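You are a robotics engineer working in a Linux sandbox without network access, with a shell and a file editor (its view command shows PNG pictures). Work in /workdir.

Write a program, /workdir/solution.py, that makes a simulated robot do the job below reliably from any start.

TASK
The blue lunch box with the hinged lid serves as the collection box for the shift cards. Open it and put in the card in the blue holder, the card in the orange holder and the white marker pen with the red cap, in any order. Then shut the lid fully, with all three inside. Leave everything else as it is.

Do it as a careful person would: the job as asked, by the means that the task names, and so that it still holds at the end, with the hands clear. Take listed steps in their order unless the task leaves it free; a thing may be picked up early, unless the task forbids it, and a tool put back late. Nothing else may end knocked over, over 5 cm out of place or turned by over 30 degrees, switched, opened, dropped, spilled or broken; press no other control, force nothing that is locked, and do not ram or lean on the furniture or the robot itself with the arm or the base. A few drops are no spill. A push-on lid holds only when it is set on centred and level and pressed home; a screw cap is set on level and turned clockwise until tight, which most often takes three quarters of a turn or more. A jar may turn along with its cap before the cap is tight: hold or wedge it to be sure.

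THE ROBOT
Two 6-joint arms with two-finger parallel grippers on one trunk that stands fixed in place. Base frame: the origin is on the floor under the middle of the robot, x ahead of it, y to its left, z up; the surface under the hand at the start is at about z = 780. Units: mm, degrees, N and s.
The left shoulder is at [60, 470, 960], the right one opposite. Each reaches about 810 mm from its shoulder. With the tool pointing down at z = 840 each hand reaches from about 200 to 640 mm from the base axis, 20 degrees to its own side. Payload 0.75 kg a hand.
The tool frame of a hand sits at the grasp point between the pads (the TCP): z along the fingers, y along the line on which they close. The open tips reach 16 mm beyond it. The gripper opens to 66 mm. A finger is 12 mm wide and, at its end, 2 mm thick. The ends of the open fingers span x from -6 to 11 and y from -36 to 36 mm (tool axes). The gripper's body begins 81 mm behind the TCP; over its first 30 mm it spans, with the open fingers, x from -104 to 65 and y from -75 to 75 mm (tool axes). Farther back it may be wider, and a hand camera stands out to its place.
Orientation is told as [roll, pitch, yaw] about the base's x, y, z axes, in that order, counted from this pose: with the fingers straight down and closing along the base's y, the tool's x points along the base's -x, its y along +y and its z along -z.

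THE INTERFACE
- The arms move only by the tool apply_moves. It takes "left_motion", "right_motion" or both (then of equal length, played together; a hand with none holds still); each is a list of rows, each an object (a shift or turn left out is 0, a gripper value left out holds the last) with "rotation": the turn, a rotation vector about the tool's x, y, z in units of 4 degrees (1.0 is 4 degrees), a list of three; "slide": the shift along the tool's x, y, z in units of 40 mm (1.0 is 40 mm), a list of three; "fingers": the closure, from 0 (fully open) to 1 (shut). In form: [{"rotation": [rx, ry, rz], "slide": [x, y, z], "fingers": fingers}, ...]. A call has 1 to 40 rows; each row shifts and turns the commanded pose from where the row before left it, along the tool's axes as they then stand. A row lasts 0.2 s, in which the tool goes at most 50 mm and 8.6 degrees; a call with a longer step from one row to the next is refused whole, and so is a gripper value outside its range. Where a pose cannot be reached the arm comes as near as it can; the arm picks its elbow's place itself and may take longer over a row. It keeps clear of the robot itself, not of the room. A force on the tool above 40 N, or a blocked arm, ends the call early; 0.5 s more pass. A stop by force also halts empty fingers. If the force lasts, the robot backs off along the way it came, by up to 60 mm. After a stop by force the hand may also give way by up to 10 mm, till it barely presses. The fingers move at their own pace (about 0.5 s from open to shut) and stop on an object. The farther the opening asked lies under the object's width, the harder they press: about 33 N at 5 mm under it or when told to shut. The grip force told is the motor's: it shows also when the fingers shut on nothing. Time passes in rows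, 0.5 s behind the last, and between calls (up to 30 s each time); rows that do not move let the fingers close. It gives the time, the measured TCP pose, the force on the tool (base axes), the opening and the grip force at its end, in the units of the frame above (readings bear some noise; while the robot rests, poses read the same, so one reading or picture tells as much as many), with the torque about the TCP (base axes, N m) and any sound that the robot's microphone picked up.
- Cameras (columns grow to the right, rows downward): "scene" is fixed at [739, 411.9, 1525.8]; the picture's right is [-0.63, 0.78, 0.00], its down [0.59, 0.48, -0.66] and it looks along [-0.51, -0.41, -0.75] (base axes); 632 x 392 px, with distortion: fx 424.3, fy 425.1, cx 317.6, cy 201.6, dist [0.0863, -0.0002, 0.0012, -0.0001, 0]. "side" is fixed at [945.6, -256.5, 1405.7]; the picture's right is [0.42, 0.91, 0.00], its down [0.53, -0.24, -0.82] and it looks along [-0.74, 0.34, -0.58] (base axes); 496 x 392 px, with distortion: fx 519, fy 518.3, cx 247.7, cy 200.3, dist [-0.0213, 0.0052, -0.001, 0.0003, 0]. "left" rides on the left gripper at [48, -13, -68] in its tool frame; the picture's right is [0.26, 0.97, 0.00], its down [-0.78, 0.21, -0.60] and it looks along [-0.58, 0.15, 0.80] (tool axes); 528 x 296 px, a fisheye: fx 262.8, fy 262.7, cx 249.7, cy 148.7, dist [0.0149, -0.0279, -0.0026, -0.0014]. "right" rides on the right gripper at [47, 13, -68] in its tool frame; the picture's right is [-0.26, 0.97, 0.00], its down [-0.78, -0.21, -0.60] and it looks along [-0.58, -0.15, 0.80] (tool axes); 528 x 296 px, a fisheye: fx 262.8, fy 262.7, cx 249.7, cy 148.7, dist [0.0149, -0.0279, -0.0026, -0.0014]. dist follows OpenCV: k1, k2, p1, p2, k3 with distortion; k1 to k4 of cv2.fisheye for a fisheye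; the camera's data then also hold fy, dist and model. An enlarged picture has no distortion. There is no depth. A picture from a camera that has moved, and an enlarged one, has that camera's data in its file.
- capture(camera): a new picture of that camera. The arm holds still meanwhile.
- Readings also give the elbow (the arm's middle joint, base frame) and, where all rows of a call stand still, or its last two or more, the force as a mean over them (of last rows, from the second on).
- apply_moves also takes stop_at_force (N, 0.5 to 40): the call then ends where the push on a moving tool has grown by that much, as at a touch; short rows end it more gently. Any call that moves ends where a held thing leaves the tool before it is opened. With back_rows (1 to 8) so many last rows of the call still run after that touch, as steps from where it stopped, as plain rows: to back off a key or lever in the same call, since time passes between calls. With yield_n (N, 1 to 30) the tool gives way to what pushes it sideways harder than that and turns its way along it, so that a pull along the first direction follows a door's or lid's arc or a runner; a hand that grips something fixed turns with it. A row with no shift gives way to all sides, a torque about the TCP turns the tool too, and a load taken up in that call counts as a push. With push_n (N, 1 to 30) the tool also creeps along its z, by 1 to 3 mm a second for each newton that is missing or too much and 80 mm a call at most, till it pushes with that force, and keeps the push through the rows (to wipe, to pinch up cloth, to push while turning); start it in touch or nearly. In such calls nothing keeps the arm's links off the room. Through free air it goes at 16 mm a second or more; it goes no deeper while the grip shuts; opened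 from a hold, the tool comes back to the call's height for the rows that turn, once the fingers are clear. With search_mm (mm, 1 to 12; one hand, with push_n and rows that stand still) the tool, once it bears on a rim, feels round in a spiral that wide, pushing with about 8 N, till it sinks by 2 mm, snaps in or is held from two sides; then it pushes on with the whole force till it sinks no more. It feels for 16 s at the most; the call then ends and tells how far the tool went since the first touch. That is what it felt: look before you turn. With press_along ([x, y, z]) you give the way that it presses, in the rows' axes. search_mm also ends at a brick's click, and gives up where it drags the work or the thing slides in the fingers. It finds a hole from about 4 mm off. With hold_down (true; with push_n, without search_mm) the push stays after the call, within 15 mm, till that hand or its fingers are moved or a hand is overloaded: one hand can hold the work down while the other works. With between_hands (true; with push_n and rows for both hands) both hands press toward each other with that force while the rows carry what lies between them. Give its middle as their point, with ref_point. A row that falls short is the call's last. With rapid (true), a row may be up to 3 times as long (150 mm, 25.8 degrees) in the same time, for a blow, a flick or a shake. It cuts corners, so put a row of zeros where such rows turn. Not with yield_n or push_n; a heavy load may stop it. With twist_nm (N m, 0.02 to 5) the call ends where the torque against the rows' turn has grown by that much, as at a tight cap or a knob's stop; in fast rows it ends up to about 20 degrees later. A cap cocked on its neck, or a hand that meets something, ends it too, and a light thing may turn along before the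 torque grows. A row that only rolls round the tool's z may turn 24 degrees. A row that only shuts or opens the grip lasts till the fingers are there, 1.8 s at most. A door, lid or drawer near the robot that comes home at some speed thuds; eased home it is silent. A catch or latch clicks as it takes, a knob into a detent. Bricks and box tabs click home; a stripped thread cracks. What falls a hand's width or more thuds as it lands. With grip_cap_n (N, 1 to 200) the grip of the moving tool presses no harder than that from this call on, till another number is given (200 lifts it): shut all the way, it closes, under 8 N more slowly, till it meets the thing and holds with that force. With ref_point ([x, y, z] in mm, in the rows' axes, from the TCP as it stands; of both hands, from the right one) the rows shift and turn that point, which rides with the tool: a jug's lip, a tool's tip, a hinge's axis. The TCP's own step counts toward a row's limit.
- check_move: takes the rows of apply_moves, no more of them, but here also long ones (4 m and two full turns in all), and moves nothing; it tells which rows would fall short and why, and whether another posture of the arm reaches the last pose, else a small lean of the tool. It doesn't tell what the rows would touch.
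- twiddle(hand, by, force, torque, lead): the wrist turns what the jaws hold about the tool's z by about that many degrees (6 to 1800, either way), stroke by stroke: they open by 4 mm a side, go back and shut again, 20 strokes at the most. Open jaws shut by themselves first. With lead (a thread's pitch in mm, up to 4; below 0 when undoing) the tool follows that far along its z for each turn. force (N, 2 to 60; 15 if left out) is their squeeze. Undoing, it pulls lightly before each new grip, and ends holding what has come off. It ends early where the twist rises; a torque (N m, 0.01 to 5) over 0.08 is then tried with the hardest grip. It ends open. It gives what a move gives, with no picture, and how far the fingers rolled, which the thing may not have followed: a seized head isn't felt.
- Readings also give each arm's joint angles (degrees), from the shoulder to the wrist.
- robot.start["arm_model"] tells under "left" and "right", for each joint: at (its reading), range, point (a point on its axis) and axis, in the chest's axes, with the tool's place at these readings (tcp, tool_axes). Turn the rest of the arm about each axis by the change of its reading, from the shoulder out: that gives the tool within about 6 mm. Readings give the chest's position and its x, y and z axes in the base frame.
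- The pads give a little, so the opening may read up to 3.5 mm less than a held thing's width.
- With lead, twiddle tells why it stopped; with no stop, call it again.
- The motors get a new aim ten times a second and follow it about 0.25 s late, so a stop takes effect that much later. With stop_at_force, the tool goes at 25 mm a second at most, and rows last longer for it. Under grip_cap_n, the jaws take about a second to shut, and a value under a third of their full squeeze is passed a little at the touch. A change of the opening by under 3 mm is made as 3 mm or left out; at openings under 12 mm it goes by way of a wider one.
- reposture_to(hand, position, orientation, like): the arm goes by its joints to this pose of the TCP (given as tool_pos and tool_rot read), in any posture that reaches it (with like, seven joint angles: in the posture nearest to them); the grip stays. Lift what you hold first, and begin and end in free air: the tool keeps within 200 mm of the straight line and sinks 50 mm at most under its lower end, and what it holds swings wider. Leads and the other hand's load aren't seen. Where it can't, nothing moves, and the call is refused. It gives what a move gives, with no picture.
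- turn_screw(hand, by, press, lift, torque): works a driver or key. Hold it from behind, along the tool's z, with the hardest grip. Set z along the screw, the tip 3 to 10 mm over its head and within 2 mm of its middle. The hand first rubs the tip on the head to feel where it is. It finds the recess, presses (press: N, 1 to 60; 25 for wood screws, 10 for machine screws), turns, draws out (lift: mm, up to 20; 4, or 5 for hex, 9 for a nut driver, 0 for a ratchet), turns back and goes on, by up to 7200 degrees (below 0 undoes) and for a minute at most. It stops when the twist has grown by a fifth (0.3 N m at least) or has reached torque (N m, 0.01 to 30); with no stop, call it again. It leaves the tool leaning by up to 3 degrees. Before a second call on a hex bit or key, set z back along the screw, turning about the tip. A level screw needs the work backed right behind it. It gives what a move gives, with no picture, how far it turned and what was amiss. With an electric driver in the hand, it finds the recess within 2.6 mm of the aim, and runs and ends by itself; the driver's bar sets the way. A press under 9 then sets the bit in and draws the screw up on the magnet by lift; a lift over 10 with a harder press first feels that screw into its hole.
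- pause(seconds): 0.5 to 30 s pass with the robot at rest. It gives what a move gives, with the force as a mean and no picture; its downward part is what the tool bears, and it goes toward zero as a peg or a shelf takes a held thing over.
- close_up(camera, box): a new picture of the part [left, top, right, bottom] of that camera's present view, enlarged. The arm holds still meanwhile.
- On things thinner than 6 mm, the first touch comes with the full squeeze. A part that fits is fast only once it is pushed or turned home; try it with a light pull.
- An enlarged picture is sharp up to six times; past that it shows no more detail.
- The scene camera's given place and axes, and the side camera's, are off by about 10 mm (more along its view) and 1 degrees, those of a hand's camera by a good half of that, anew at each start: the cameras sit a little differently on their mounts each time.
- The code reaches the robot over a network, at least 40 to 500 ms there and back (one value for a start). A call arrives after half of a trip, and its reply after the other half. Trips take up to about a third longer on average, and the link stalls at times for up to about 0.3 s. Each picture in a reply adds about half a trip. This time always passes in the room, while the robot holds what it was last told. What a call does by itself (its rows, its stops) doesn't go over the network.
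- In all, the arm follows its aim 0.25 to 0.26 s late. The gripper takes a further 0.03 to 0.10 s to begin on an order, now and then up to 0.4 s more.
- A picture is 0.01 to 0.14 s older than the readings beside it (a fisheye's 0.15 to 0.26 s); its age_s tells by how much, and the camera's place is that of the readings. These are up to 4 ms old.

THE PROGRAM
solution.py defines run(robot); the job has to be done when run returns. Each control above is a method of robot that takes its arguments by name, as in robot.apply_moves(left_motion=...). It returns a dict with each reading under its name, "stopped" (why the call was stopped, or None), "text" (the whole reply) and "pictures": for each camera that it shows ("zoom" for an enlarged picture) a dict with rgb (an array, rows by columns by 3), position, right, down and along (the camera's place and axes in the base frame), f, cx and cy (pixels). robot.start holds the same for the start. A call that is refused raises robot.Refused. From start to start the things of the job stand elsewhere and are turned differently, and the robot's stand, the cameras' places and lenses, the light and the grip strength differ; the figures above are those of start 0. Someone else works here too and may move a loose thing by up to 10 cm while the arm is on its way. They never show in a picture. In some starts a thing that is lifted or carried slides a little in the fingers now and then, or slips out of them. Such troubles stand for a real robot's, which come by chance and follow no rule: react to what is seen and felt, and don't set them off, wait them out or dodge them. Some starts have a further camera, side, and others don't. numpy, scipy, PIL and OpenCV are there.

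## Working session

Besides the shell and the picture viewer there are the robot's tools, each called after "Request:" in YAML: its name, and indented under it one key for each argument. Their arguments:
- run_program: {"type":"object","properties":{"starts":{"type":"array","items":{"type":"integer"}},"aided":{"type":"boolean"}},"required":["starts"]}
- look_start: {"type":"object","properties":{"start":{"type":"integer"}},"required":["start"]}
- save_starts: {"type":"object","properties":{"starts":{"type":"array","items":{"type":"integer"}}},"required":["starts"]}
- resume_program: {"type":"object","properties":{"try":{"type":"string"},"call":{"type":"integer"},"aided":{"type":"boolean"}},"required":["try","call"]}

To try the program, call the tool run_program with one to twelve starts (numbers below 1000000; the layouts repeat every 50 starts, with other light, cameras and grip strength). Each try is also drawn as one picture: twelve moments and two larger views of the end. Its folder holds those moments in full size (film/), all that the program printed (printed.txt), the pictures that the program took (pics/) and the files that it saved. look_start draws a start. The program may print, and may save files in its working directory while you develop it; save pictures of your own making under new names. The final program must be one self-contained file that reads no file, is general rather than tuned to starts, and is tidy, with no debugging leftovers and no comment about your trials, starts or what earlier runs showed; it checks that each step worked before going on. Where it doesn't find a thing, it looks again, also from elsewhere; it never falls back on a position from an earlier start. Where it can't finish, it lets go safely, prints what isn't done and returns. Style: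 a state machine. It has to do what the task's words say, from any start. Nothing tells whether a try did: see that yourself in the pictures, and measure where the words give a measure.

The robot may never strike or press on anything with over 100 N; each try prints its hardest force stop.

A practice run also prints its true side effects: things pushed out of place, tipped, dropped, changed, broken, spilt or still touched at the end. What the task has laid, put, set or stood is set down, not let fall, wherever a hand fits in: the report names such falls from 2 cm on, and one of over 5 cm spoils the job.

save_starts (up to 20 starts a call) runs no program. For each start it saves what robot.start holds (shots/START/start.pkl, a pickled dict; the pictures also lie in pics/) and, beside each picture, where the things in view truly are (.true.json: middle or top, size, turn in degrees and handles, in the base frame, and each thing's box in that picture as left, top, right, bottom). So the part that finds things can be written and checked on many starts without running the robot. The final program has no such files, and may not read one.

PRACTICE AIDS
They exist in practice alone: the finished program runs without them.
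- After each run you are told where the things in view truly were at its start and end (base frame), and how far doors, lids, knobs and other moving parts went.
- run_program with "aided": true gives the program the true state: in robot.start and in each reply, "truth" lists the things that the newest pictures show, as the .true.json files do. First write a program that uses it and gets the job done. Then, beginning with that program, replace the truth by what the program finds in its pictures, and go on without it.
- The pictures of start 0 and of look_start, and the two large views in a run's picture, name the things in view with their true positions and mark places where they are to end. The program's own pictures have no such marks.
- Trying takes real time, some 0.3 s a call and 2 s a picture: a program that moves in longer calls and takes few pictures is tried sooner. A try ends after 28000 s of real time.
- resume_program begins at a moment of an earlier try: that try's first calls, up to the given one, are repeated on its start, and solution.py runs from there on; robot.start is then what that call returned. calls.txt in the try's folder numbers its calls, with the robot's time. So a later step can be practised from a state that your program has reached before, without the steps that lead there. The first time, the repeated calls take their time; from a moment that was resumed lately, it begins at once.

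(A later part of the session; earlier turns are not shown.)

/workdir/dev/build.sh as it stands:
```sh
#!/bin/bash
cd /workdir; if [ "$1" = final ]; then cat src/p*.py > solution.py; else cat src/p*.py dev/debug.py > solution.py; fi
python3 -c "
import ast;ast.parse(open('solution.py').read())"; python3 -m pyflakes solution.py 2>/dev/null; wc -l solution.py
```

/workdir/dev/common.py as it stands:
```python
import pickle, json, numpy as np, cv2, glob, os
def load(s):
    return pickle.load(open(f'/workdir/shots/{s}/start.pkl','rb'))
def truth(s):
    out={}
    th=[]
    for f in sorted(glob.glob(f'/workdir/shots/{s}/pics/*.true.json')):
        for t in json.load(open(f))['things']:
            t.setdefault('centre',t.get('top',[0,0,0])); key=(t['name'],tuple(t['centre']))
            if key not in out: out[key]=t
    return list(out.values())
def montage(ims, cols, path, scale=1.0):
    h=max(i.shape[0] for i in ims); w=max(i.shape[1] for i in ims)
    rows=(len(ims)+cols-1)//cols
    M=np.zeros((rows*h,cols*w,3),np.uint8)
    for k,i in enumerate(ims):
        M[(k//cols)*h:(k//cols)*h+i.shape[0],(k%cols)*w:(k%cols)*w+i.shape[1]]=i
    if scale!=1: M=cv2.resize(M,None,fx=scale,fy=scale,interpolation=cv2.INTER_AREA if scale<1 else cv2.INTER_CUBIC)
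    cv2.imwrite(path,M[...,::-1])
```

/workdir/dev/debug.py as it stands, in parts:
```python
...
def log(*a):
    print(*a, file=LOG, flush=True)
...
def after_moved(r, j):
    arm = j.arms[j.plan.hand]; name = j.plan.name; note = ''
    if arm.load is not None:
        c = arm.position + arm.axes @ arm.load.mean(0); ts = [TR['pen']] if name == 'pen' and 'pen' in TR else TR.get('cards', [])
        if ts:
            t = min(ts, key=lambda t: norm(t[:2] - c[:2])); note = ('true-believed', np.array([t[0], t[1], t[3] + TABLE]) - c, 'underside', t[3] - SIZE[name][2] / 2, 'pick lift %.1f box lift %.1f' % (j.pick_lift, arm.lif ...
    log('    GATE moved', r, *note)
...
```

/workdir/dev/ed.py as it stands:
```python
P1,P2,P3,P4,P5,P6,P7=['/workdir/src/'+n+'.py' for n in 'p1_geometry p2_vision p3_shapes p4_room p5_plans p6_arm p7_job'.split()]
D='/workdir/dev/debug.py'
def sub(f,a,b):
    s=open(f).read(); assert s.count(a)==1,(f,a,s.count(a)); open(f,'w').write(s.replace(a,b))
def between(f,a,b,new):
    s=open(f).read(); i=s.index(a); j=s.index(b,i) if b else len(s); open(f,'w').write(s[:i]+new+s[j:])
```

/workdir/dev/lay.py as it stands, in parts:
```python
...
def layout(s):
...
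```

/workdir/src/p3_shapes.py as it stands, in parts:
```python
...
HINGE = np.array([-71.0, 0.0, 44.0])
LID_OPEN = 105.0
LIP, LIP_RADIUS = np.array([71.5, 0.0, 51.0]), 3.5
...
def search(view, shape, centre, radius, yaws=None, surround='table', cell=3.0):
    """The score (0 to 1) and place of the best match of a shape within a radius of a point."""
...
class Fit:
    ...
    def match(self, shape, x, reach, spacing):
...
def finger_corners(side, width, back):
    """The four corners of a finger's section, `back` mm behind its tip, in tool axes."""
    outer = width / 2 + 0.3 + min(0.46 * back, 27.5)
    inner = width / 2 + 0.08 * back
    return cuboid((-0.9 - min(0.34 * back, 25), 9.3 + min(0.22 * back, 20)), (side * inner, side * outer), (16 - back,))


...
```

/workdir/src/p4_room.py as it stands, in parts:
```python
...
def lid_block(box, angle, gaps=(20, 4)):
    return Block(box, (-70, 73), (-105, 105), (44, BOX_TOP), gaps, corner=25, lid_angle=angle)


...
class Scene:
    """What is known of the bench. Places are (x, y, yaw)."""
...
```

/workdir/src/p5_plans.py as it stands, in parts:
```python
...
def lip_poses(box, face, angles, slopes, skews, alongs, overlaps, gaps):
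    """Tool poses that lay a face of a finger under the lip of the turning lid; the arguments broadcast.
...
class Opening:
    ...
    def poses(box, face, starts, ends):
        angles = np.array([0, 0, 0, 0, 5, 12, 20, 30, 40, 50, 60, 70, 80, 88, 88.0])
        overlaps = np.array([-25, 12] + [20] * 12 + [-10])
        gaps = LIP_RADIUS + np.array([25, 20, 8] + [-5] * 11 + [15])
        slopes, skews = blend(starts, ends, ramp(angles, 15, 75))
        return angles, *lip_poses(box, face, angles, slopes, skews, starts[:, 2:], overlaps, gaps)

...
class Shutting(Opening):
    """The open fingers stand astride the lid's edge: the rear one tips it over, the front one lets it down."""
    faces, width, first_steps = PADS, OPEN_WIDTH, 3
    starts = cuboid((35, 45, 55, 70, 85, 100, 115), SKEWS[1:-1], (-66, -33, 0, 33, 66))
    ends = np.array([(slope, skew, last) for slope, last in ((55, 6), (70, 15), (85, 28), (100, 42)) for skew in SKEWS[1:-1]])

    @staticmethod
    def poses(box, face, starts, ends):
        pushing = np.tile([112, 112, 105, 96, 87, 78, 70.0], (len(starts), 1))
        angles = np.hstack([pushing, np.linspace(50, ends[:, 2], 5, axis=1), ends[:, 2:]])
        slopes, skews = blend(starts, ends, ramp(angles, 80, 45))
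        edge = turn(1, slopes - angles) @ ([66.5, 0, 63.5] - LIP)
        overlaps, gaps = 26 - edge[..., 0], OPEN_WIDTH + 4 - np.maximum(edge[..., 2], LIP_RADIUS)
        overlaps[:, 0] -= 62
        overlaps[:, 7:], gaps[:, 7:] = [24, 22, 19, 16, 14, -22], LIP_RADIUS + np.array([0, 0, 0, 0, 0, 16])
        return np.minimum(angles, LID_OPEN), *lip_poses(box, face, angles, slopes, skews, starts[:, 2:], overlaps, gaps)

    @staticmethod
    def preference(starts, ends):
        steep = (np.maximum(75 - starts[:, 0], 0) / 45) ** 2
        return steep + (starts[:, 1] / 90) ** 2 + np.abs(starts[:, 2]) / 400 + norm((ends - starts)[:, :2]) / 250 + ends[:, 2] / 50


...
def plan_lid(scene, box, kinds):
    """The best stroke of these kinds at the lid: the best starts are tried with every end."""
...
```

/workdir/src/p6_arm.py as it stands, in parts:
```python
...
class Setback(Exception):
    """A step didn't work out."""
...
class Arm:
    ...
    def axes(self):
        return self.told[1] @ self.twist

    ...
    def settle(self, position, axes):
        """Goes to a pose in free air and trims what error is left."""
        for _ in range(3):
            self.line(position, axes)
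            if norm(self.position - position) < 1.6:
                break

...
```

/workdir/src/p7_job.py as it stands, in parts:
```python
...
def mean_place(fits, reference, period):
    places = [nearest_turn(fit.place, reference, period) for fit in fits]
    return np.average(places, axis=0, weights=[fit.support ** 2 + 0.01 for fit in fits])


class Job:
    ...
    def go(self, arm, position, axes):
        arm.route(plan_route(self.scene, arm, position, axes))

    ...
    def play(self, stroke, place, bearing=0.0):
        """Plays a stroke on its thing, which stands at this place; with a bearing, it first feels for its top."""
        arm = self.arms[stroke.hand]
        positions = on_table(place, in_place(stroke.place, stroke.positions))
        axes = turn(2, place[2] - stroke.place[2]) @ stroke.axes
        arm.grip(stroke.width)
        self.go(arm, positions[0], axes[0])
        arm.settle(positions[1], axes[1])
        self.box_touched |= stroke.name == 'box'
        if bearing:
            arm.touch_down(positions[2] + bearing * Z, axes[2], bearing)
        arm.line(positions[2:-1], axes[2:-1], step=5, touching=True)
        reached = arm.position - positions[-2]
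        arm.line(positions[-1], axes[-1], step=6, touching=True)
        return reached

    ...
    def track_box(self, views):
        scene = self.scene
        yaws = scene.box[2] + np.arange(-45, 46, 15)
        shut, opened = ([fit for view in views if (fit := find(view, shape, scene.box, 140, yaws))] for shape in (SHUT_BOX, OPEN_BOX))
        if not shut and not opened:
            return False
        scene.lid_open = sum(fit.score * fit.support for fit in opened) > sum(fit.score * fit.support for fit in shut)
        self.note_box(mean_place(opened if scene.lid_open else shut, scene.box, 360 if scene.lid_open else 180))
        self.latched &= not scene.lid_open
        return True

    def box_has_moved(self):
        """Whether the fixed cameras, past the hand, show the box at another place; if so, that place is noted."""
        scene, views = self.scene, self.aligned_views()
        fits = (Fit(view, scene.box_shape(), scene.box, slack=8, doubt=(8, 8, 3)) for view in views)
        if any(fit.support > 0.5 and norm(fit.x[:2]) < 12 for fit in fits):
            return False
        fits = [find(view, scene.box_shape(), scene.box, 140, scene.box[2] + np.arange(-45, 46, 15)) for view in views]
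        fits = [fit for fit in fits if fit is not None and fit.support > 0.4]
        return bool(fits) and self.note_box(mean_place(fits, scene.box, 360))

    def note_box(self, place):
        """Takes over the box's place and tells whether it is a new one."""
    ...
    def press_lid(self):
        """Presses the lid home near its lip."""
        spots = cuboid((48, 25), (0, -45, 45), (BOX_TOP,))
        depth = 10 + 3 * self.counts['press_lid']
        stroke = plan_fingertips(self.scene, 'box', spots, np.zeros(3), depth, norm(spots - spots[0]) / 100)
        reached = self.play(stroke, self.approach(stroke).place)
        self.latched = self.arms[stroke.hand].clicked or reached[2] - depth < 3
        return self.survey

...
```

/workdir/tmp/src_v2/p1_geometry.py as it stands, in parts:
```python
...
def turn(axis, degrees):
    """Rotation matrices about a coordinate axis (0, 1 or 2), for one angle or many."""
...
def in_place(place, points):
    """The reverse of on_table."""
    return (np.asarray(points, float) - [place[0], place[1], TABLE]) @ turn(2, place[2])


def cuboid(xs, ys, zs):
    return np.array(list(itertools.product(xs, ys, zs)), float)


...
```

View /workdir/tmp/m.png

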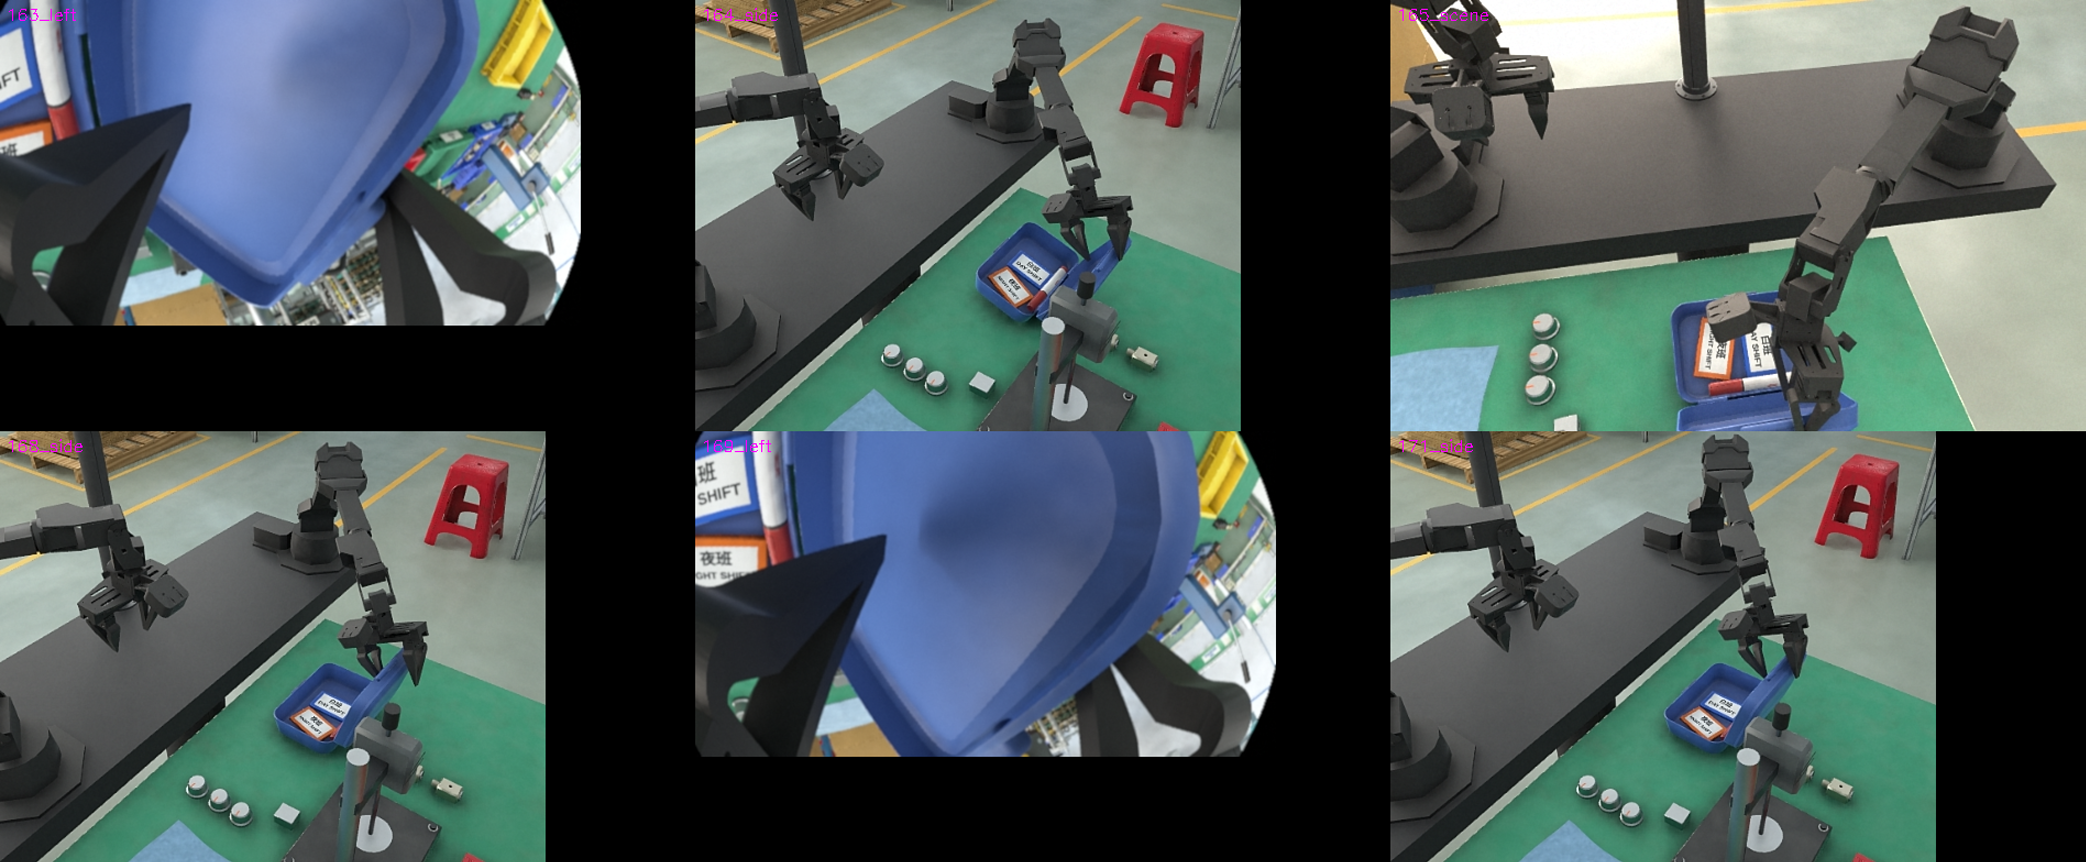

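```bash
cd /workdir; cat > dev/t_shut.py <<'E'
from lib import *
np.set_printoptions(precision=1,suppress=True,linewidth=200)
def clear(box,st):
    lid=lid_block(box,LID_OPEN); out=[]
    P=np.linspace(st.positions[0],st.positions[1],20)
    for s in (1,-1):
        pts=np.vstack([finger_corners(s,66,b) for b in range(0,58,3)])
        W=in_place(box,P[:,None]+pts@st.axes[0].T).reshape(-1,3)
        L=(W-HINGE)@turn(1,-LID_OPEN)+HINGE
        # distance in section to top plate, front wall, lip
        dx=np.maximum(L[:,0]-67,0); top=np.hypot(dx,np.maximum(np.abs(L[:,2]-65)-2,0))
        wall=np.hypot(np.maximum(np.abs(L[:,0]-67.5)-1.5,0),np.maximum(np.abs(L[:,2]-54)-10,0))
        lip=np.hypot(L[:,0]-LIP[0],L[:,2]-LIP[2])-3.5
        out.append(min(top.min(),wall.min(),lip.min()))
    return np.array(out)
for s in range(40):
    L=layout(s); sc=Scene(); sc.box=L['box']; sc.gauge=np.array([*(L['gauge'] if L['gauge'] is not None else (600,-10)),0]); sc.lid_open=True
    st=plan_lid(sc,sc.box,(Shutting,))
    if st.hand is None: print(s,'none'); continue
    def ang(a):
        R=turn(2,-sc.box[2])@a; b=-R[:,2]; return np.array([np.degrees(np.arctan2(b[2],b[0])),np.degrees(np.arcsin(b[1]))]).round()
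    print(s,sc.box.round(),'%.2f'%st.cost,st.hand,ang(st.axes[0]),ang(st.axes[-1]),'y',in_place(sc.box,st.positions[3])[1].round(),'clear',clear(sc.box,st))
E
cd dev; python3 t_shut.py
```

```text
0 [ 527.   66. -180.] 0.86 left [ 50. -20.] [ 60. -10.] y -60.0 clear [0. 2.]
1 [ 392.   33. -179.] 0.35 left [ 60. -10.] [ 60. -10.] y 9.0 clear [2.2 6.7]
2 [552.  17. -93.] 0.94 left [120. -10.] [ 92. -50.] y -59.0 clear [ 3.3 33.3]
3 [493. -33. 178.] 1.33 right [50.  0.] [60. 10.] y 70.0 clear [2. 0.]
4 [497.  31.  17.] 0.47 left [90. 10.] [61. 40.] y 67.0 clear [ 6.8 36.9]
5 [360.   4.  -9.] 0.35 right [ 75. -10.] [ 61. -40.] y -0.0 clear [24.8  4.3]
6 [371.  66. 177.] 0.22 left [ 75. -10.] [ 60. -10.] y 8.0 clear [ 4.3 24.8]
7 [ 395.   10. -180.] 0.42 left [ 60. -10.] [ 60. -10.] y -24.0 clear [2.2 6.7]
8 [480.  16. -91.] 0.85 left [120. -10.] [ 91. -40.] y -26.0 clear [ 3.3 33.3]
9 [ 508.  -87. -109.] 0.82 right [ 50. -10.] [60.  0.] y -66.0 clear [0.  1.9]
10 [ 473.   51. -177.] 0.50 left [ 60. -10.] [ 60. -10.] y -57.0 clear [2.2 6.7]
11 [447.   4. -97.] 0.77 left [105. -10.] [ 90. -30.] y -34.0 clear [34.2  8.5]
12 [533. 166. -93.] 0.35 left [ 75. -10.] [ 60. -30.] y -33.0 clear [24.8  4.3]
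13 [456. -27. 174.] 0.81 right [50. 10.] [60. 10.] y 24.0 clear [0.  1.9]
14 [ 477.   16. -177.] 0.62 left [ 60. -20.] [ 60. -20.] y -53.0 clear [2.1 6.1]
15 [ 440.   99. -180.] 0.33 left [ 60. -10.] [ 60. -10.] y 9.0 clear [2.2 6.7]
16 [522. -26.   2.] 0.98 left [120.  10.] [92. 50.] y 59.0 clear [33.3  3.3]
17 [479. 127. -88.] 0.42 left [ 75. -10.] [ 75. -30.] y -0.0 clear [24.8  4.3]
18 [449.  49.  12.] 0.35 left [75. 20.] [61. 40.] y -5.0 clear [ 4.4 24.3]
19 [ 482.  -11. -178.] 0.84 left [ 60. -30.] [ 60. -20.] y -54.0 clear [5.4 2.1]
20 [440.  57.  80.] 0.39 left [75. 10.] [60. 10.] y 58.0 clear [24.8  4.3]
21 [ 513.   68. -167.] 0.51 left [ 75. -30.] [ 60. -20.] y -48.0 clear [ 4.3 23.9]
22 [ 490.   51. -180.] 0.60 left [ 60. -20.] [ 60. -10.] y -53.0 clear [2.1 6.1]
23 [ 527.   60. -180.] 0.89 left [ 50. -20.] [ 60. -10.] y -60.0 clear [0. 2.]
24 [ 375.  -40. -180.] 0.29 right [75. 10.] [60. 10.] y 25.0 clear [24.8  4.3]
25 [ 448.   10. -180.] 0.57 left [ 60. -20.] [ 60. -10.] y -53.0 clear [2.1 6.1]
26 [496.   2.   3.] 0.83 left [105.  20.] [91. 40.] y 23.0 clear [34.2  8.6]
27 [621.  31.  86.] 4.27 right [121.  40.] [107.  50.] y 55.0 clear [ 3.1 33.3]
28 [440. -17. 173.] 0.50 right [60. 10.] [60. 10.] y 57.0 clear [6.7 2.2]
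29 [499.  68. -91.] 0.64 left [105.  -0.] [ 76. -40.] y -37.0 clear [34.2  8.5]
30 [ 563.  -40. -180.] 3.04 right [40. 20.] [60. 20.] y 52.0 clear [0. 0.]
31 [435. 175.  -9.] 0.41 left [90. 10.] [75. 30.] y 1.0 clear [ 6.8 36.9]
32 [ 527.   71. -155.] 0.45 left [ 75. -20.] [ 60. -20.] y -53.0 clear [ 4.4 24.3]
33 [366.  31.  -6.] 0.35 left [75. 10.] [61. 40.] y 0.0 clear [ 4.3 24.8]
34 [525. 146.   2.] 0.68 left [90. 10.] [90. 30.] y 1.0 clear [ 6.8 36.9]
35 [398.  -9. 179.] 0.42 right [60. 10.] [60. 10.] y 24.0 clear [6.7 2.2]
36 [524. 187.   7.] 0.62 left [90. 10.] [90. 20.] y 1.0 clear [ 6.8 36.9]
37 [ 456.   10. -180.] 0.58 left [ 60. -20.] [ 60. -10.] y -53.0 clear [2.1 6.1]
38 [ 453.    9. -169.] 0.48 left [ 75. -20.] [ 60. -20.] y -53.0 clear [ 4.4 24.3]
39 [547.  73. -93.] 0.78 left [ 90. -20.] [ 76. -40.] y -29.0 clear [36.9  6.9]
```

```bash
cd /workdir; grep -h "GATE.*under\|^\[.*stow" runs/022_*/log.txt | sed -E 's/ +/ /g; s/\[ /[/g' | cut -c1-170; grep -h "find F.* \(shut\|open\)" runs/022_start7/log.txt | sed -E 's/ +/ /g; s/\[ /[/g' | cut -c1-110 | sed -n '1,8p;24,32p'
```

```text
[128 419s] stow blue card left 0.1 [20. 0. 0.] True
 GATE moved False true-believed [1.9 0.6 0.8] underside 54.0 pick lift 1.2 box lift 1.3 box off [2.8 -4.4 -1.1]
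[162 517s] stow orange card left 1.3 [20. 0. 0.] True
 GATE moved False true-believed [2.2 1.7 -0.8] underside 52.0 pick lift -3.0 box lift 1.3 box off [2.8 -4.1 -1.2]
[196 604s] stow pen left 0.2 [0. 0. 10.] True
 GATE moved False true-believed [-0.3 2.3 -4. ] underside 51.0 pick lift -0.3 box lift 1.7 box off [-1.3 -1.7 -1.2]
[48 161s] stow blue card left 1.0 [-30. 0. 0.] True
[64 200s] stow blue card left 2.5 [-20. -22. 0.] True
 GATE moved False true-believed [-7.3 -5. 2.2] underside 56.0 pick lift 2.8 box lift -1.3 box off [9.5 10.4 1.1]
[96 272s] stow orange card right 0.6 [20. 0. 0.] True
 GATE moved False true-believed [-0.5 4.3 -5. ] underside 50.0 pick lift -4.1 box lift 0.0 box off [3.7 11.1 1. ]
[130 344s] stow pen right 2.5 [0. 0. 20.] True
 GATE moved False true-believed [-2.8 1.7 -2.7] underside 51.0 pick lift -3.9 box lift -0.3 box off [4.7 -0.2 1.2]
[46 174s] stow blue card left 0.0 [0. 0. 0.] True
 GATE moved False true-believed [3.3 1.2 0.2] underside 55.0 pick lift -0.4 box lift -0.1 box off [-2.1 -2.5 -0. ]
[78 276s] stow orange card right 0.1 [10. 0. 0.] True
 GATE moved False true-believed [0.7 -7.4 0.7] underside 55.0 pick lift 0.0 box lift -0.2 box off [-3.6 8.6 -0.2]
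[110 356s] stow pen right 0.2 [15. 0. 0.] True
 GATE moved False true-believed [2.5 -2.3 1.7] underside 56.0 pick lift 2.4 box lift -1.0 box off [-5.6 7.2 -0.1]
[104 304s] stow blue card right 0.9 [-30. 0. 0.] True
 GATE moved False true-believed [3.8 -5.5 -1.7] underside 52.0 pick lift 1.4 box lift 2.9 box off [-1.9 5.3 0.9]
[135 369s] stow orange card right 0.6 [-30. 0. 0.] True
 GATE moved False true-believed [2.8 -9.4 -4.4] underside 50.0 pick lift 0.1 box lift 2.7 box off [-2.2 5.5 0.9]
[167 442s] stow pen left 0.3 [15. 0. 10.] True
 GATE moved False true-believed [-1.4 0.9 -5.9] underside 49.0 pick lift -3.2 box lift 3.0 box off [-1.7 5.1 0.9]
[72 220s] stow blue card right 0.1 [10. 0. 0.] True
 GATE moved False true-believed [-0.4 0.1 -2.1] underside 52.0 pick lift 1.0 box lift 3.2 box off [-1.2 3.6 1.2]
[104 293s] stow orange card right 0.3 [10. 0. 0.] True
 GATE moved False true-believed [-2. 0.1 0.4] underside 55.0 pick lift -0.8 box lift -1.7 box off [3.4 -0. 1.2]
[135 353s] stow pen right 0.2 [-15. 0. 10.] True
 GATE moved False true-believed [0.7 0.1 -2.9] underside 51.0 pick lift -1.2 box lift 2.2 box off [-1.1 2.6 1.2]
 find F632 shut 400 (sc 0.76 sup 1.00, ([394.4, -17.8, 0.7]), err, ([-0.6, -27.8, -179.3]), x, ([0.2, -0.2, -7
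 find F496 shut 400 (sc 0.69 sup 0.91, ([392. , 5.1, 0.3]), err, ([-3. , -4.9, -179.7]), x, ([-0.1, 0. , -1.2]
 find F632 shut 140 (sc 0.81 sup 1.00, ([390.3, 19.1, 180.6]), err, ([-4.7, 9.1, 0.6]), x, ([0., 0., 0.]))
 find F496 shut 140 (sc 0.70 sup 0.90, ([390.5, 19.1, 180.5]), err, ([-4.5, 9.1, 0.5]), x, ([-0., 0., 0.]))
 find F632 open 140 (sc 0.77 sup 0.46, ([375.4, 21.8, 181.5]), err, ([-19.6, 11.8, 1.5]), x, ([0., 0., 0.]))
 find F496 open 140 (sc 0.51 sup 0.29, ([377.1, 17.6, 184.7]), err, ([-17.9, 7.6, 4.7]), x, ([0., 0., 0.]))
 find F632 shut 140 (sc 0.65 sup 0.59, ([416.1, 15.7, 180.3]), err, ([10.1, 5. , 0.9]), x, ([-0., -0., -0.]))
 find F496 shut 140 (sc 0.62 sup 0.35, ([407.6, 16.4, 173. ]), err, ([1.6, 5.7, -6.4]), x, ([0., 0., 0.]))
 find F496 shut 140 (sc 0.54 sup 0.34, ([345.2, 12.2, 215.3]), err, ([99.2, 104.5, -2.4]), x, ([-0., -0., -0.]
 find F632 open 140 (sc 0.54 sup 0.37, ([323.2, -16.5, 218.3]), err, ([77.3, 75.8, 0.6]), x, ([0., 0., -0.]))
 find F496 open 140 (sc 0.45 sup 0.12, ([342.7, -28.7, 192.3]), err, ([96.8, 63.6, -25.4]), x, ([-0., -0., -0.
 find F632 shut 140 (sc 0.56 sup 0.25, ([348.1, 4.6, 225.5]), err, ([102.2, 96.9, 7.8]), x, ([0., 0., 0.]))
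 find F496 shut 140 (sc 0.54 sup 0.34, ([345.1, 12.3, 215.2]), err, ([99.2, 104.6, -2.4]), x, ([-0., -0., -0.]
 find F632 open 140 (sc 0.54 sup 0.37, ([323. , -16.4, 218.3]), err, ([77.1, 75.9, 0.6]), x, ([0., 0., -0.]))
 find F496 open 140 (sc 0.45 sup 0.14, ([343. , -28.4, 192.5]), err, ([97.1, 64. , -25.2]), x, ([-0., -0., -0.
 find F632 shut 140 (sc 0.55 sup 0.27, ([345.8, 2.7, 223.2]), err, ([99.9, 95. , 5.5]), x, ([0., 0., 0.]))
 find F496 shut 140 (sc 0.54 sup 0.33, ([345.1, 12.1, 215.3]), err, ([99.2, 104.4, -2.4]), x, ([-0., -0., -0.]
```

```bash
cd /workdir; cat > dev/t_sup.py <<'E'
import re,glob,numpy as np,sys
rows=[]
for f in sorted(glob.glob('/workdir/runs/0*/log.txt')):
    cur=[];ins=False
    for l in open(f):
        if re.match(r'\[\d+ \d+s\] survey',l): cur=[];ins=True
        m=re.search(r'find (F\d+|H) (shut|open) 140 \(sc ([\d.]+) sup ([\d.]+)',l)
        if m and ins: cur.append((m[1],m[2],float(m[3]),float(m[4])))
        m=re.match(r'\s+= (open|shut) (-?[\d.]+|None)',l)
        if m and ins:
            ins=False
            if m[2]!='None': rows.append((f.split('/')[3],m[1],float(m[2]),cur))
for st in('shut','open'):
  for cam in('F632','F496'):
    for shape in('shut','open'):
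        v=[next((c[3] for c in r[3] if c[0]==cam and c[1]==shape),0) for r in rows if r[1]==st and abs(r[2]-(105 if st=='open' else 0))<1]
        print('true',st,cam,'fit',shape,len(v),np.percentile(v,[0,5,25,50,75,95,100]).round(2))
for r in rows:
    if abs(r[2]-(105 if r[1]=='open' else 0))>=1: print(r)
E
python3 dev/t_sup.py; sed -n 110,239p src/p3_shapes.py
```

```text
true shut F632 fit shut 68 [0.88 0.95 0.97 0.98 1.   1.   1.  ]
true shut F632 fit open 68 [0.08 0.1  0.11 0.13 0.3  0.58 0.58]
true shut F496 fit shut 68 [0.77 0.79 0.95 0.99 1.   1.   1.  ]
true shut F496 fit open 68 [0.04 0.08 0.12 0.14 0.21 0.3  0.33]
true open F632 fit shut 92 [0.15 0.2  0.36 0.42 0.5  0.65 0.67]
true open F632 fit open 92 [0.47 0.59 0.66 0.68 0.7  0.8  0.82]
true open F496 fit shut 92 [0.27 0.28 0.41 0.44 0.54 0.65 0.66]
true open F496 fit open 92 [0.4  0.48 0.54 0.61 0.68 0.76 0.79]
('022_start7', 'shut', 105.0, [('F632', 'shut', 0.55, 0.27), ('F496', 'shut', 0.54, 0.34), ('F632', 'open', 0.54, 0.37), ('F496', 'open', 0.45, 0.12)])
('022_start7', 'shut', 105.0, [('F632', 'shut', 0.56, 0.25), ('F496', 'shut', 0.54, 0.34), ('F632', 'open', 0.54, 0.37), ('F496', 'open', 0.45, 0.14)])
('022_start7', 'shut', 105.0, [('F632', 'shut', 0.55, 0.27), ('F496', 'shut', 0.54, 0.33), ('F632', 'open', 0.54, 0.37), ('F496', 'open', 0.45, 0.13)])
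('022_start7', 'shut', 105.0, [('F632', 'shut', 0.56, 0.24), ('F496', 'shut', 0.54, 0.33), ('F632', 'open', 0.54, 0.37), ('F496', 'open', 0.45, 0.17)])
('022_start7', 'shut', 105.0, [('F632', 'shut', 0.55, 0.27), ('F496', 'shut', 0.54, 0.34), ('F632', 'open', 0.54, 0.37), ('F496', 'open', 0.45, 0.13)])
('022_start7', 'shut', 105.0, [('F632', 'shut', 0.57, 0.29), ('F496', 'shut', 0.48, 0.28), ('F632', 'open', 0.55, 0.35), ('F496', 'open', 0.39, 0.12)])
        reach = max(slack * per_mm, 5)
        x = np.zeros(6)
        for reach in np.maximum(reach * np.array([1, 1, 0.6, 0.35, 0.2, 0.1]), 2.5).round():
            points, found, normals, weights = self.match(shape, x, reach, max(3.0, 1.5 / per_mm))
            x, error, self.deviation = least_squares(
                lambda x: ((view.project(self.as_seen(x, points)) - found) * normals).sum(1), x, weights, spread, reach / 3)
        self.place, self.tilt, self.lift = self.guess + x[:3], from_rotvec([x[3], x[4], 0]), x[5]
        self.x = x
        visible = sample(view.seen, view.project(self.as_seen(x, points)))
        self.support = float(np.mean(weights * (np.abs(error) < 1 + 0.7 * per_mm)) / max(visible.mean(), 0.4))

    def as_seen(self, x, points):
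        """Where the thing's own points appear to lie, to the uncorrected camera."""
        offsets = on_table(self.guess + x[:3], points) - x[5] * Z - self.view.pivot
        return self.view.pivot + offsets @ from_rotvec([x[3], x[4], 0])

    def match(self, shape, x, reach, spacing):
        origin, *axes = self.as_seen(x, np.vstack([np.zeros(3), np.eye(3)]))
        matches = []
        for parts, *maps in shape.contours:
            points, directions = self.view.outline([self.as_seen(x, part) for part in parts], spacing)
            edges = self.view.edges(points, directions, reach, *(self.view.maps[name] for name in maps))
            matches.append(((points - origin) @ (np.array(axes) - origin).T, *edges))
        return [np.concatenate(column) for column in zip(*matches)]


def find(view, shape, centre, radius, yaws=None):
    """The shape's Fit within a radius of a point, or None if the view doesn't show it there."""
    is_box = shape in (SHUT_BOX, OPEN_BOX)
    if is_box:
        _, centre = search(view, shape, centre, radius, np.arange(0, shape.period, 15) if yaws is None else yaws, cell=6)
        radius, yaws = 24, centre[2] + np.arange(-12, 13, 4)
    score, place = search(view, shape, centre, radius, yaws, cell=4 if is_box else 3)
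    if score < 0.22:
        return None
    fit = Fit(view, shape, place)
    fit.score = score
    return fit


def find_gauge(views):
    """The score and the place of the height gauge: a dark base with a white anvil, and a head over it."""
    marks = [('dark', rounded_ring(70, 80, 20, 30)[::2] - 20 * Y), ('dark', rounded_ring(48, 48, 48, 30)[::3]),
             ('white', rounded_ring(22, 22, 22, 31)[::3]), ('dark', cuboid((-32, 0, 32), (-5, 15), (180, 250)))]
    grid = plane_grid((680, -100), 320, 8, 0).reshape(-1, 1, 3)
    score = sum(sample((view.maps[colour] - 0.5) * view.seen, view.project(grid + points)).mean(1)
                for view in views for colour, points in marks)
    return score.max(), grid[score.argmax(), 0] * [1, 1, 0]


def front_evidence(fit):
    """Above zero if the lip is on the fitted box's +x side and the hinges on its -x side."""
    view = fit.view
    shade = np.log(cv2.GaussianBlur(view.rgb[..., 2].astype(np.float32), (0, 0), 0.6) + 10)
    usable = (1 - view.maps['dark']) * (1 - view.maps['white']) * (1 - view.maps['red']) * view.seen

    def step(side, depth, heights, lighter, darker):
        """How much lighter one stretch of a long wall is than its neighbour, on both halves of the wall."""
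        steps = []
        for half in (1, -1):
            stretches = [cuboid([side * depth], half * np.linspace(*span, 6), heights) for span in (lighter, darker)]
            pixels = view.project(fit.as_seen(fit.x, np.array(stretches)))
            if sample(usable, pixels).mean(1).min() > 0.7:
                steps.append(np.subtract(*sample(shade, pixels).mean(1)))
        return np.clip(np.mean(steps), -0.3, 0.3) if steps else 0.0

    def lip_like(side):
        lip = step(side, 73, (51, 52.5, 54), (10, 28), (42, 60))
        plate = step(side, 70.5, (30, 33, 36), (28, 35), (12, 22))
        hinge = step(side, 72.5, (41, 43, 45), (43, 60), (28, 34))
        return lip + plate - hinge

    return lip_like(1) - lip_like(-1)


# ---------------------------------------------------------------- the hand and its camera

OPEN_WIDTH = 66.0
TIP = np.array([4.2, 0.0, 16.0])


def finger_corners(side, width, back):
    """The four corners of a finger's section, `back` mm behind its tip, in tool axes."""
    outer = width / 2 + 0.3 + min(0.46 * back, 27.5)
    inner = width / 2 + 0.08 * back
    return cuboid((-0.9 - min(0.34 * back, 25), 9.3 + min(0.22 * back, 20)), (side * inner, side * outer), (16 - back,))


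def finger_parts(width):
    return [np.vstack([finger_corners(side, width, back) for back in backs])
            for side in (1, -1) for backs in ((0, 30), (30, 58))]


def finger_edges():
    """The straight edges of the open fingers that the hand camera sees: points and directions."""
    points, directions = [], []
    for side in (1, -1):
        near, far = np.array([9.3, side * 33.16, 16]), np.array([-0.95, side * 33.0, 16])
        ridge, pad = np.array([0.198, side * 0.451, -1]), np.array([-0.331, side * 0.083, -1])
        for start, end, count in ((near + 24 * ridge, near + ridge, 14),
                                  (0.8 * near + 0.2 * far, 0.2 * near + 0.8 * far, 6),
                                  (far + 1.5 * pad, far + 30 * pad, 14)):
            points.append(np.linspace(start, end, count))
            directions.append(np.tile(-side * unit(end - start), (count, 1)))
    return np.vstack(points), np.vstack(directions)


def calibrate_mount(view):
    """Corrects a hand camera's place (given in tool axes) by the open fingers that it shows.

    Returns the share of the fingers' edges that was found.
    """
    points, directions = finger_edges()
    pixels, dark = view.project(points), view.maps['dark']
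    tangents = unit(view.project(points + 0.2 * directions) - pixels)
    across = 5 * np.column_stack([tangents[:, 1], -tangents[:, 0]])
    shifts = cuboid(np.arange(-18, 19, 2), np.arange(-16, 17, 2), np.arange(-24, 25, 3))
    pixels = view.project(points[::2] - shifts[:, None])
    scores = (sample(dark, pixels - across[::2]) * (1 - sample(dark, pixels + across[::2]))).mean(1)
    x = np.concatenate([shifts[scores.argmax()], np.zeros(3)])

    def as_seen(x):
        return (points - view.position - x[:3]) @ from_rotvec(x[3:]) + view.position

    for reach in (12, 7, 4, 3):
        found, normals, weights = view.edges(as_seen(x), directions, reach, view.maps['darkness'], dark, 1 - dark)
        x, error, _ = least_squares(lambda x: ((view.project(as_seen(x)) - found) * normals).sum(1),
                                    x, weights, np.array([5, 5, 7, 0.5, 0.5, 0.5]), reach / 3)
    view.position, view.axes = view.position + x[:3], from_rotvec(x[3:]) @ view.axes
    return float(np.mean(weights * (np.abs(error) < 1.5)))
```

```bash
cd /workdir; cat dev/ed.py; cat > tmp/e.py <<'E'
import sys; sys.path.insert(0,'/workdir/dev')
from ed import *
sub(P5,"starts = cuboid((35, 45, 55, 70, 85, 100, 115)","starts = cuboid((45, 55, 70, 85, 100, 115)")
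sub(P5,"[112, 112, 105, 96, 87, 78, 70.0]","[105, 105, 105, 96, 87, 78, 70.0]")
sub(P5,"""        overlaps[:, 0] -= 62
""","""        overlaps[:, :2] -= [66, 11]
        gaps[:, :2] -= 4 + np.minimum(slopes[:, :2] / 3, 23)
""")
sub(P5,"return np.minimum(angles, LID_OPEN), *lip_poses(box, face, angles, slopes, skews, starts[:, 2:], overlaps, gaps)","return angles, *lip_poses(box, face, angles, slopes, skews, starts[:, 2:], overlaps, gaps)")
between(P7,"        if not shut and not opened:\n","    def box_has_moved","""        is_open = sum(fit.score * fit.support for fit in opened) > sum(fit.score * fit.support for fit in shut)
        fits = opened if is_open else shut
        support = max((fit.support for fit in fits), default=0)
        if support < 0.4:
            return False
        scene.lid_open = is_open
        self.note_box(mean_place(fits, scene.box, 360 if is_open else 180))
        self.latched &= not is_open and support > 0.65
        return True

""")
sub(P7,"reached[2] - depth < 3","-8 < reached[2] - depth < 3")
sub(D,"j.pick_lift, arm.lift","getattr(j, 'pick_lift', np.nan), arm.lift")
E
python3 tmp/e.py; sed -n '/def track_box/,/def box_has_moved/p' src/p7_job.py; cd dev; python3 t_shut.py
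```

```text
P1,P2,P3,P4,P5,P6,P7=['/workdir/src/'+n+'.py' for n in 'p1_geometry p2_vision p3_shapes p4_room p5_plans p6_arm p7_job'.split()]
D='/workdir/dev/debug.py'
def sub(f,a,b):
    s=open(f).read(); assert s.count(a)==1,(f,a,s.count(a)); open(f,'w').write(s.replace(a,b))
def between(f,a,b,new):
    s=open(f).read(); i=s.index(a); j=s.index(b,i) if b else len(s); open(f,'w').write(s[:i]+new+s[j:])
    def track_box(self, views):
        scene = self.scene
        yaws = scene.box[2] + np.arange(-45, 46, 15)
        shut, opened = ([fit for view in views if (fit := find(view, shape, scene.box, 140, yaws))] for shape in (SHUT_BOX, OPEN_BOX))
        is_open = sum(fit.score * fit.support for fit in opened) > sum(fit.score * fit.support for fit in shut)
        fits = opened if is_open else shut
        support = max((fit.support for fit in fits), default=0)
        if support < 0.4:
            return False
        scene.lid_open = is_open
        self.note_box(mean_place(fits, scene.box, 360 if is_open else 180))
        self.latched &= not is_open and support > 0.65
        return True

    def box_has_moved(self):
0 [ 527.   66. -180.] 0.85 left [ 50. -20.] [ 60. -10.] y -52.0 clear [13.9  9.7]
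1 [ 392.   33. -179.] 0.35 left [ 75. -20.] [ 60. -10.] y -20.0 clear [19.6 25.1]
2 [552.  17. -93.] 0.94 left [120. -10.] [ 92. -50.] y -59.0 clear [15.2 23.3]
3 [493. -33. 178.] 1.04 right [50. 20.] [60. 20.] y 19.0 clear [ 9.7 13.9]
4 [497.  31.  17.] 0.47 left [90. 10.] [61. 40.] y 67.0 clear [19.3 24.4]
5 [360.   4.  -9.] 0.35 right [ 75. -10.] [ 61. -40.] y -0.0 clear [25.6 19.6]
6 [371.  66. 177.] 0.25 left [ 75. -20.] [ 60. -10.] y 13.0 clear [19.6 25.1]
7 [ 395.   10. -180.] 0.39 left [ 60. -20.] [ 60. -20.] y 13.0 clear [15.5 17.3]
8 [480.  16. -91.] 0.94 left [105. -20.] [105. -30.] y 2.0 clear [23.5 19.3]
9 [ 508.  -87. -109.] 0.78 right [ 50. -20.] [ 60. -10.] y -27.0 clear [ 9.7 13.9]
10 [ 473.   51. -177.] 0.51 left [ 60. -10.] [ 60. -10.] y -57.0 clear [15.5 18. ]
11 [447.   4. -97.] 0.77 left [105. -10.] [ 90. -30.] y -34.0 clear [23.5 19.3]
12 [533. 166. -93.] 0.35 left [ 75. -10.] [ 60. -30.] y -33.0 clear [25.6 19.6]
13 [456. -27. 174.] 0.70 right [50. 20.] [60. 20.] y -14.0 clear [ 9.7 13.9]
14 [ 477.   16. -177.] 0.62 left [ 60. -20.] [ 60. -20.] y -53.0 clear [15.5 17.3]
15 [ 440.   99. -180.] 0.33 left [ 60. -10.] [ 60. -10.] y 9.0 clear [15.5 18. ]
16 [522. -26.   2.] 0.98 left [120.  10.] [92. 50.] y 59.0 clear [23.3 15.2]
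17 [479. 127. -88.] 0.42 left [ 75. -10.] [ 75. -30.] y -0.0 clear [25.6 19.6]
18 [449.  49.  12.] 0.35 left [75. 20.] [61. 40.] y -5.0 clear [19.6 25.1]
19 [ 482.  -11. -178.] 0.78 left [ 60. -30.] [ 60. -20.] y -54.0 clear [16.7 15.5]
20 [440.  57.  80.] 0.38 left [60. 20.] [60. 20.] y -13.0 clear [17.3 15.5]
21 [ 513.   68. -167.] 0.56 left [ 60. -20.] [ 60. -20.] y -53.0 clear [15.5 17.3]
22 [ 490.   51. -180.] 0.61 left [ 60. -20.] [ 60. -10.] y -53.0 clear [15.5 17.3]
23 [ 527.   60. -180.] 0.85 left [ 50. -20.] [ 60. -10.] y -60.0 clear [ 9.7 13.9]
24 [ 375.  -40. -180.] 0.29 right [75. 20.] [60. 20.] y -13.0 clear [25.1 19.6]
25 [ 448.   10. -180.] 0.57 left [ 60. -20.] [ 60. -10.] y -53.0 clear [15.5 17.3]
26 [496.   2.   3.] 0.83 left [105.  20.] [91. 40.] y 23.0 clear [23.5 19.3]
27 [621.  31.  86.] 4.27 right [121.  40.] [107.  50.] y 55.0 clear [15.  23.3]
28 [440. -17. 173.] 0.45 right [60. 20.] [60. 20.] y 20.0 clear [17.3 15.5]
29 [499.  68. -91.] 0.64 left [105.  -0.] [ 76. -40.] y -37.0 clear [23.5 19.2]
30 [ 563.  -40. -180.] 5.53 right [50. 20.] [60. 20.] y 52.0 clear [ 9.7 13.9]
31 [435. 175.  -9.] 0.41 left [90. 10.] [75. 30.] y 1.0 clear [19.3 24.4]
32 [ 527.   71. -155.] 0.48 left [ 75. -30.] [ 60. -20.] y -48.0 clear [19.6 24.7]
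33 [366.  31.  -6.] 0.35 left [75. 10.] [61. 40.] y 0.0 clear [19.6 25.6]
34 [525. 146.   2.] 0.68 left [90. 10.] [90. 30.] y 1.0 clear [19.3 24.4]
35 [398.  -9. 179.] 0.40 right [60. 20.] [60. 20.] y -13.0 clear [17.3 15.5]
36 [524. 187.   7.] 0.62 left [90. 10.] [90. 20.] y 1.0 clear [19.3 24.4]
37 [ 456.   10. -180.] 0.59 left [ 60. -20.] [ 60. -10.] y -53.0 clear [15.5 17.3]
38 [ 453.    9. -169.] 0.48 left [ 75. -30.] [ 60. -20.] y -48.0 clear [19.6 24.7]
39 [547.  73. -93.] 0.79 left [105. -20.] [ 90. -30.] y -31.0 clear [23.5 19.3]
```

```bash
cd /workdir; cat > tmp/e.py <<'E'
import sys; sys.path.insert(0,'/workdir/dev')
from ed import *
sub(P7,"""        self.go(arm, positions[0], axes[0])
        arm.settle(positions[1], axes[1])
""","""        self.go(arm, positions[0], axes[0])
        if stroke.name == 'box' and self.box_has_moved():
            raise Setback('the box has been moved')
        arm.settle(positions[1], axes[1])
""")
sub(D,"    arm = j.arms[j.plan.hand]; name = j.plan.name; note = ''\n    if arm.load is not None:","    note = ''\n    arm = next((a for a in j.arms.values() if a.load is not None), None)\n    if arm is not None:\n        name = j.plan.name")
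E
python3 tmp/e.py; dev/build.sh
```

```text
1957 solution.py
```

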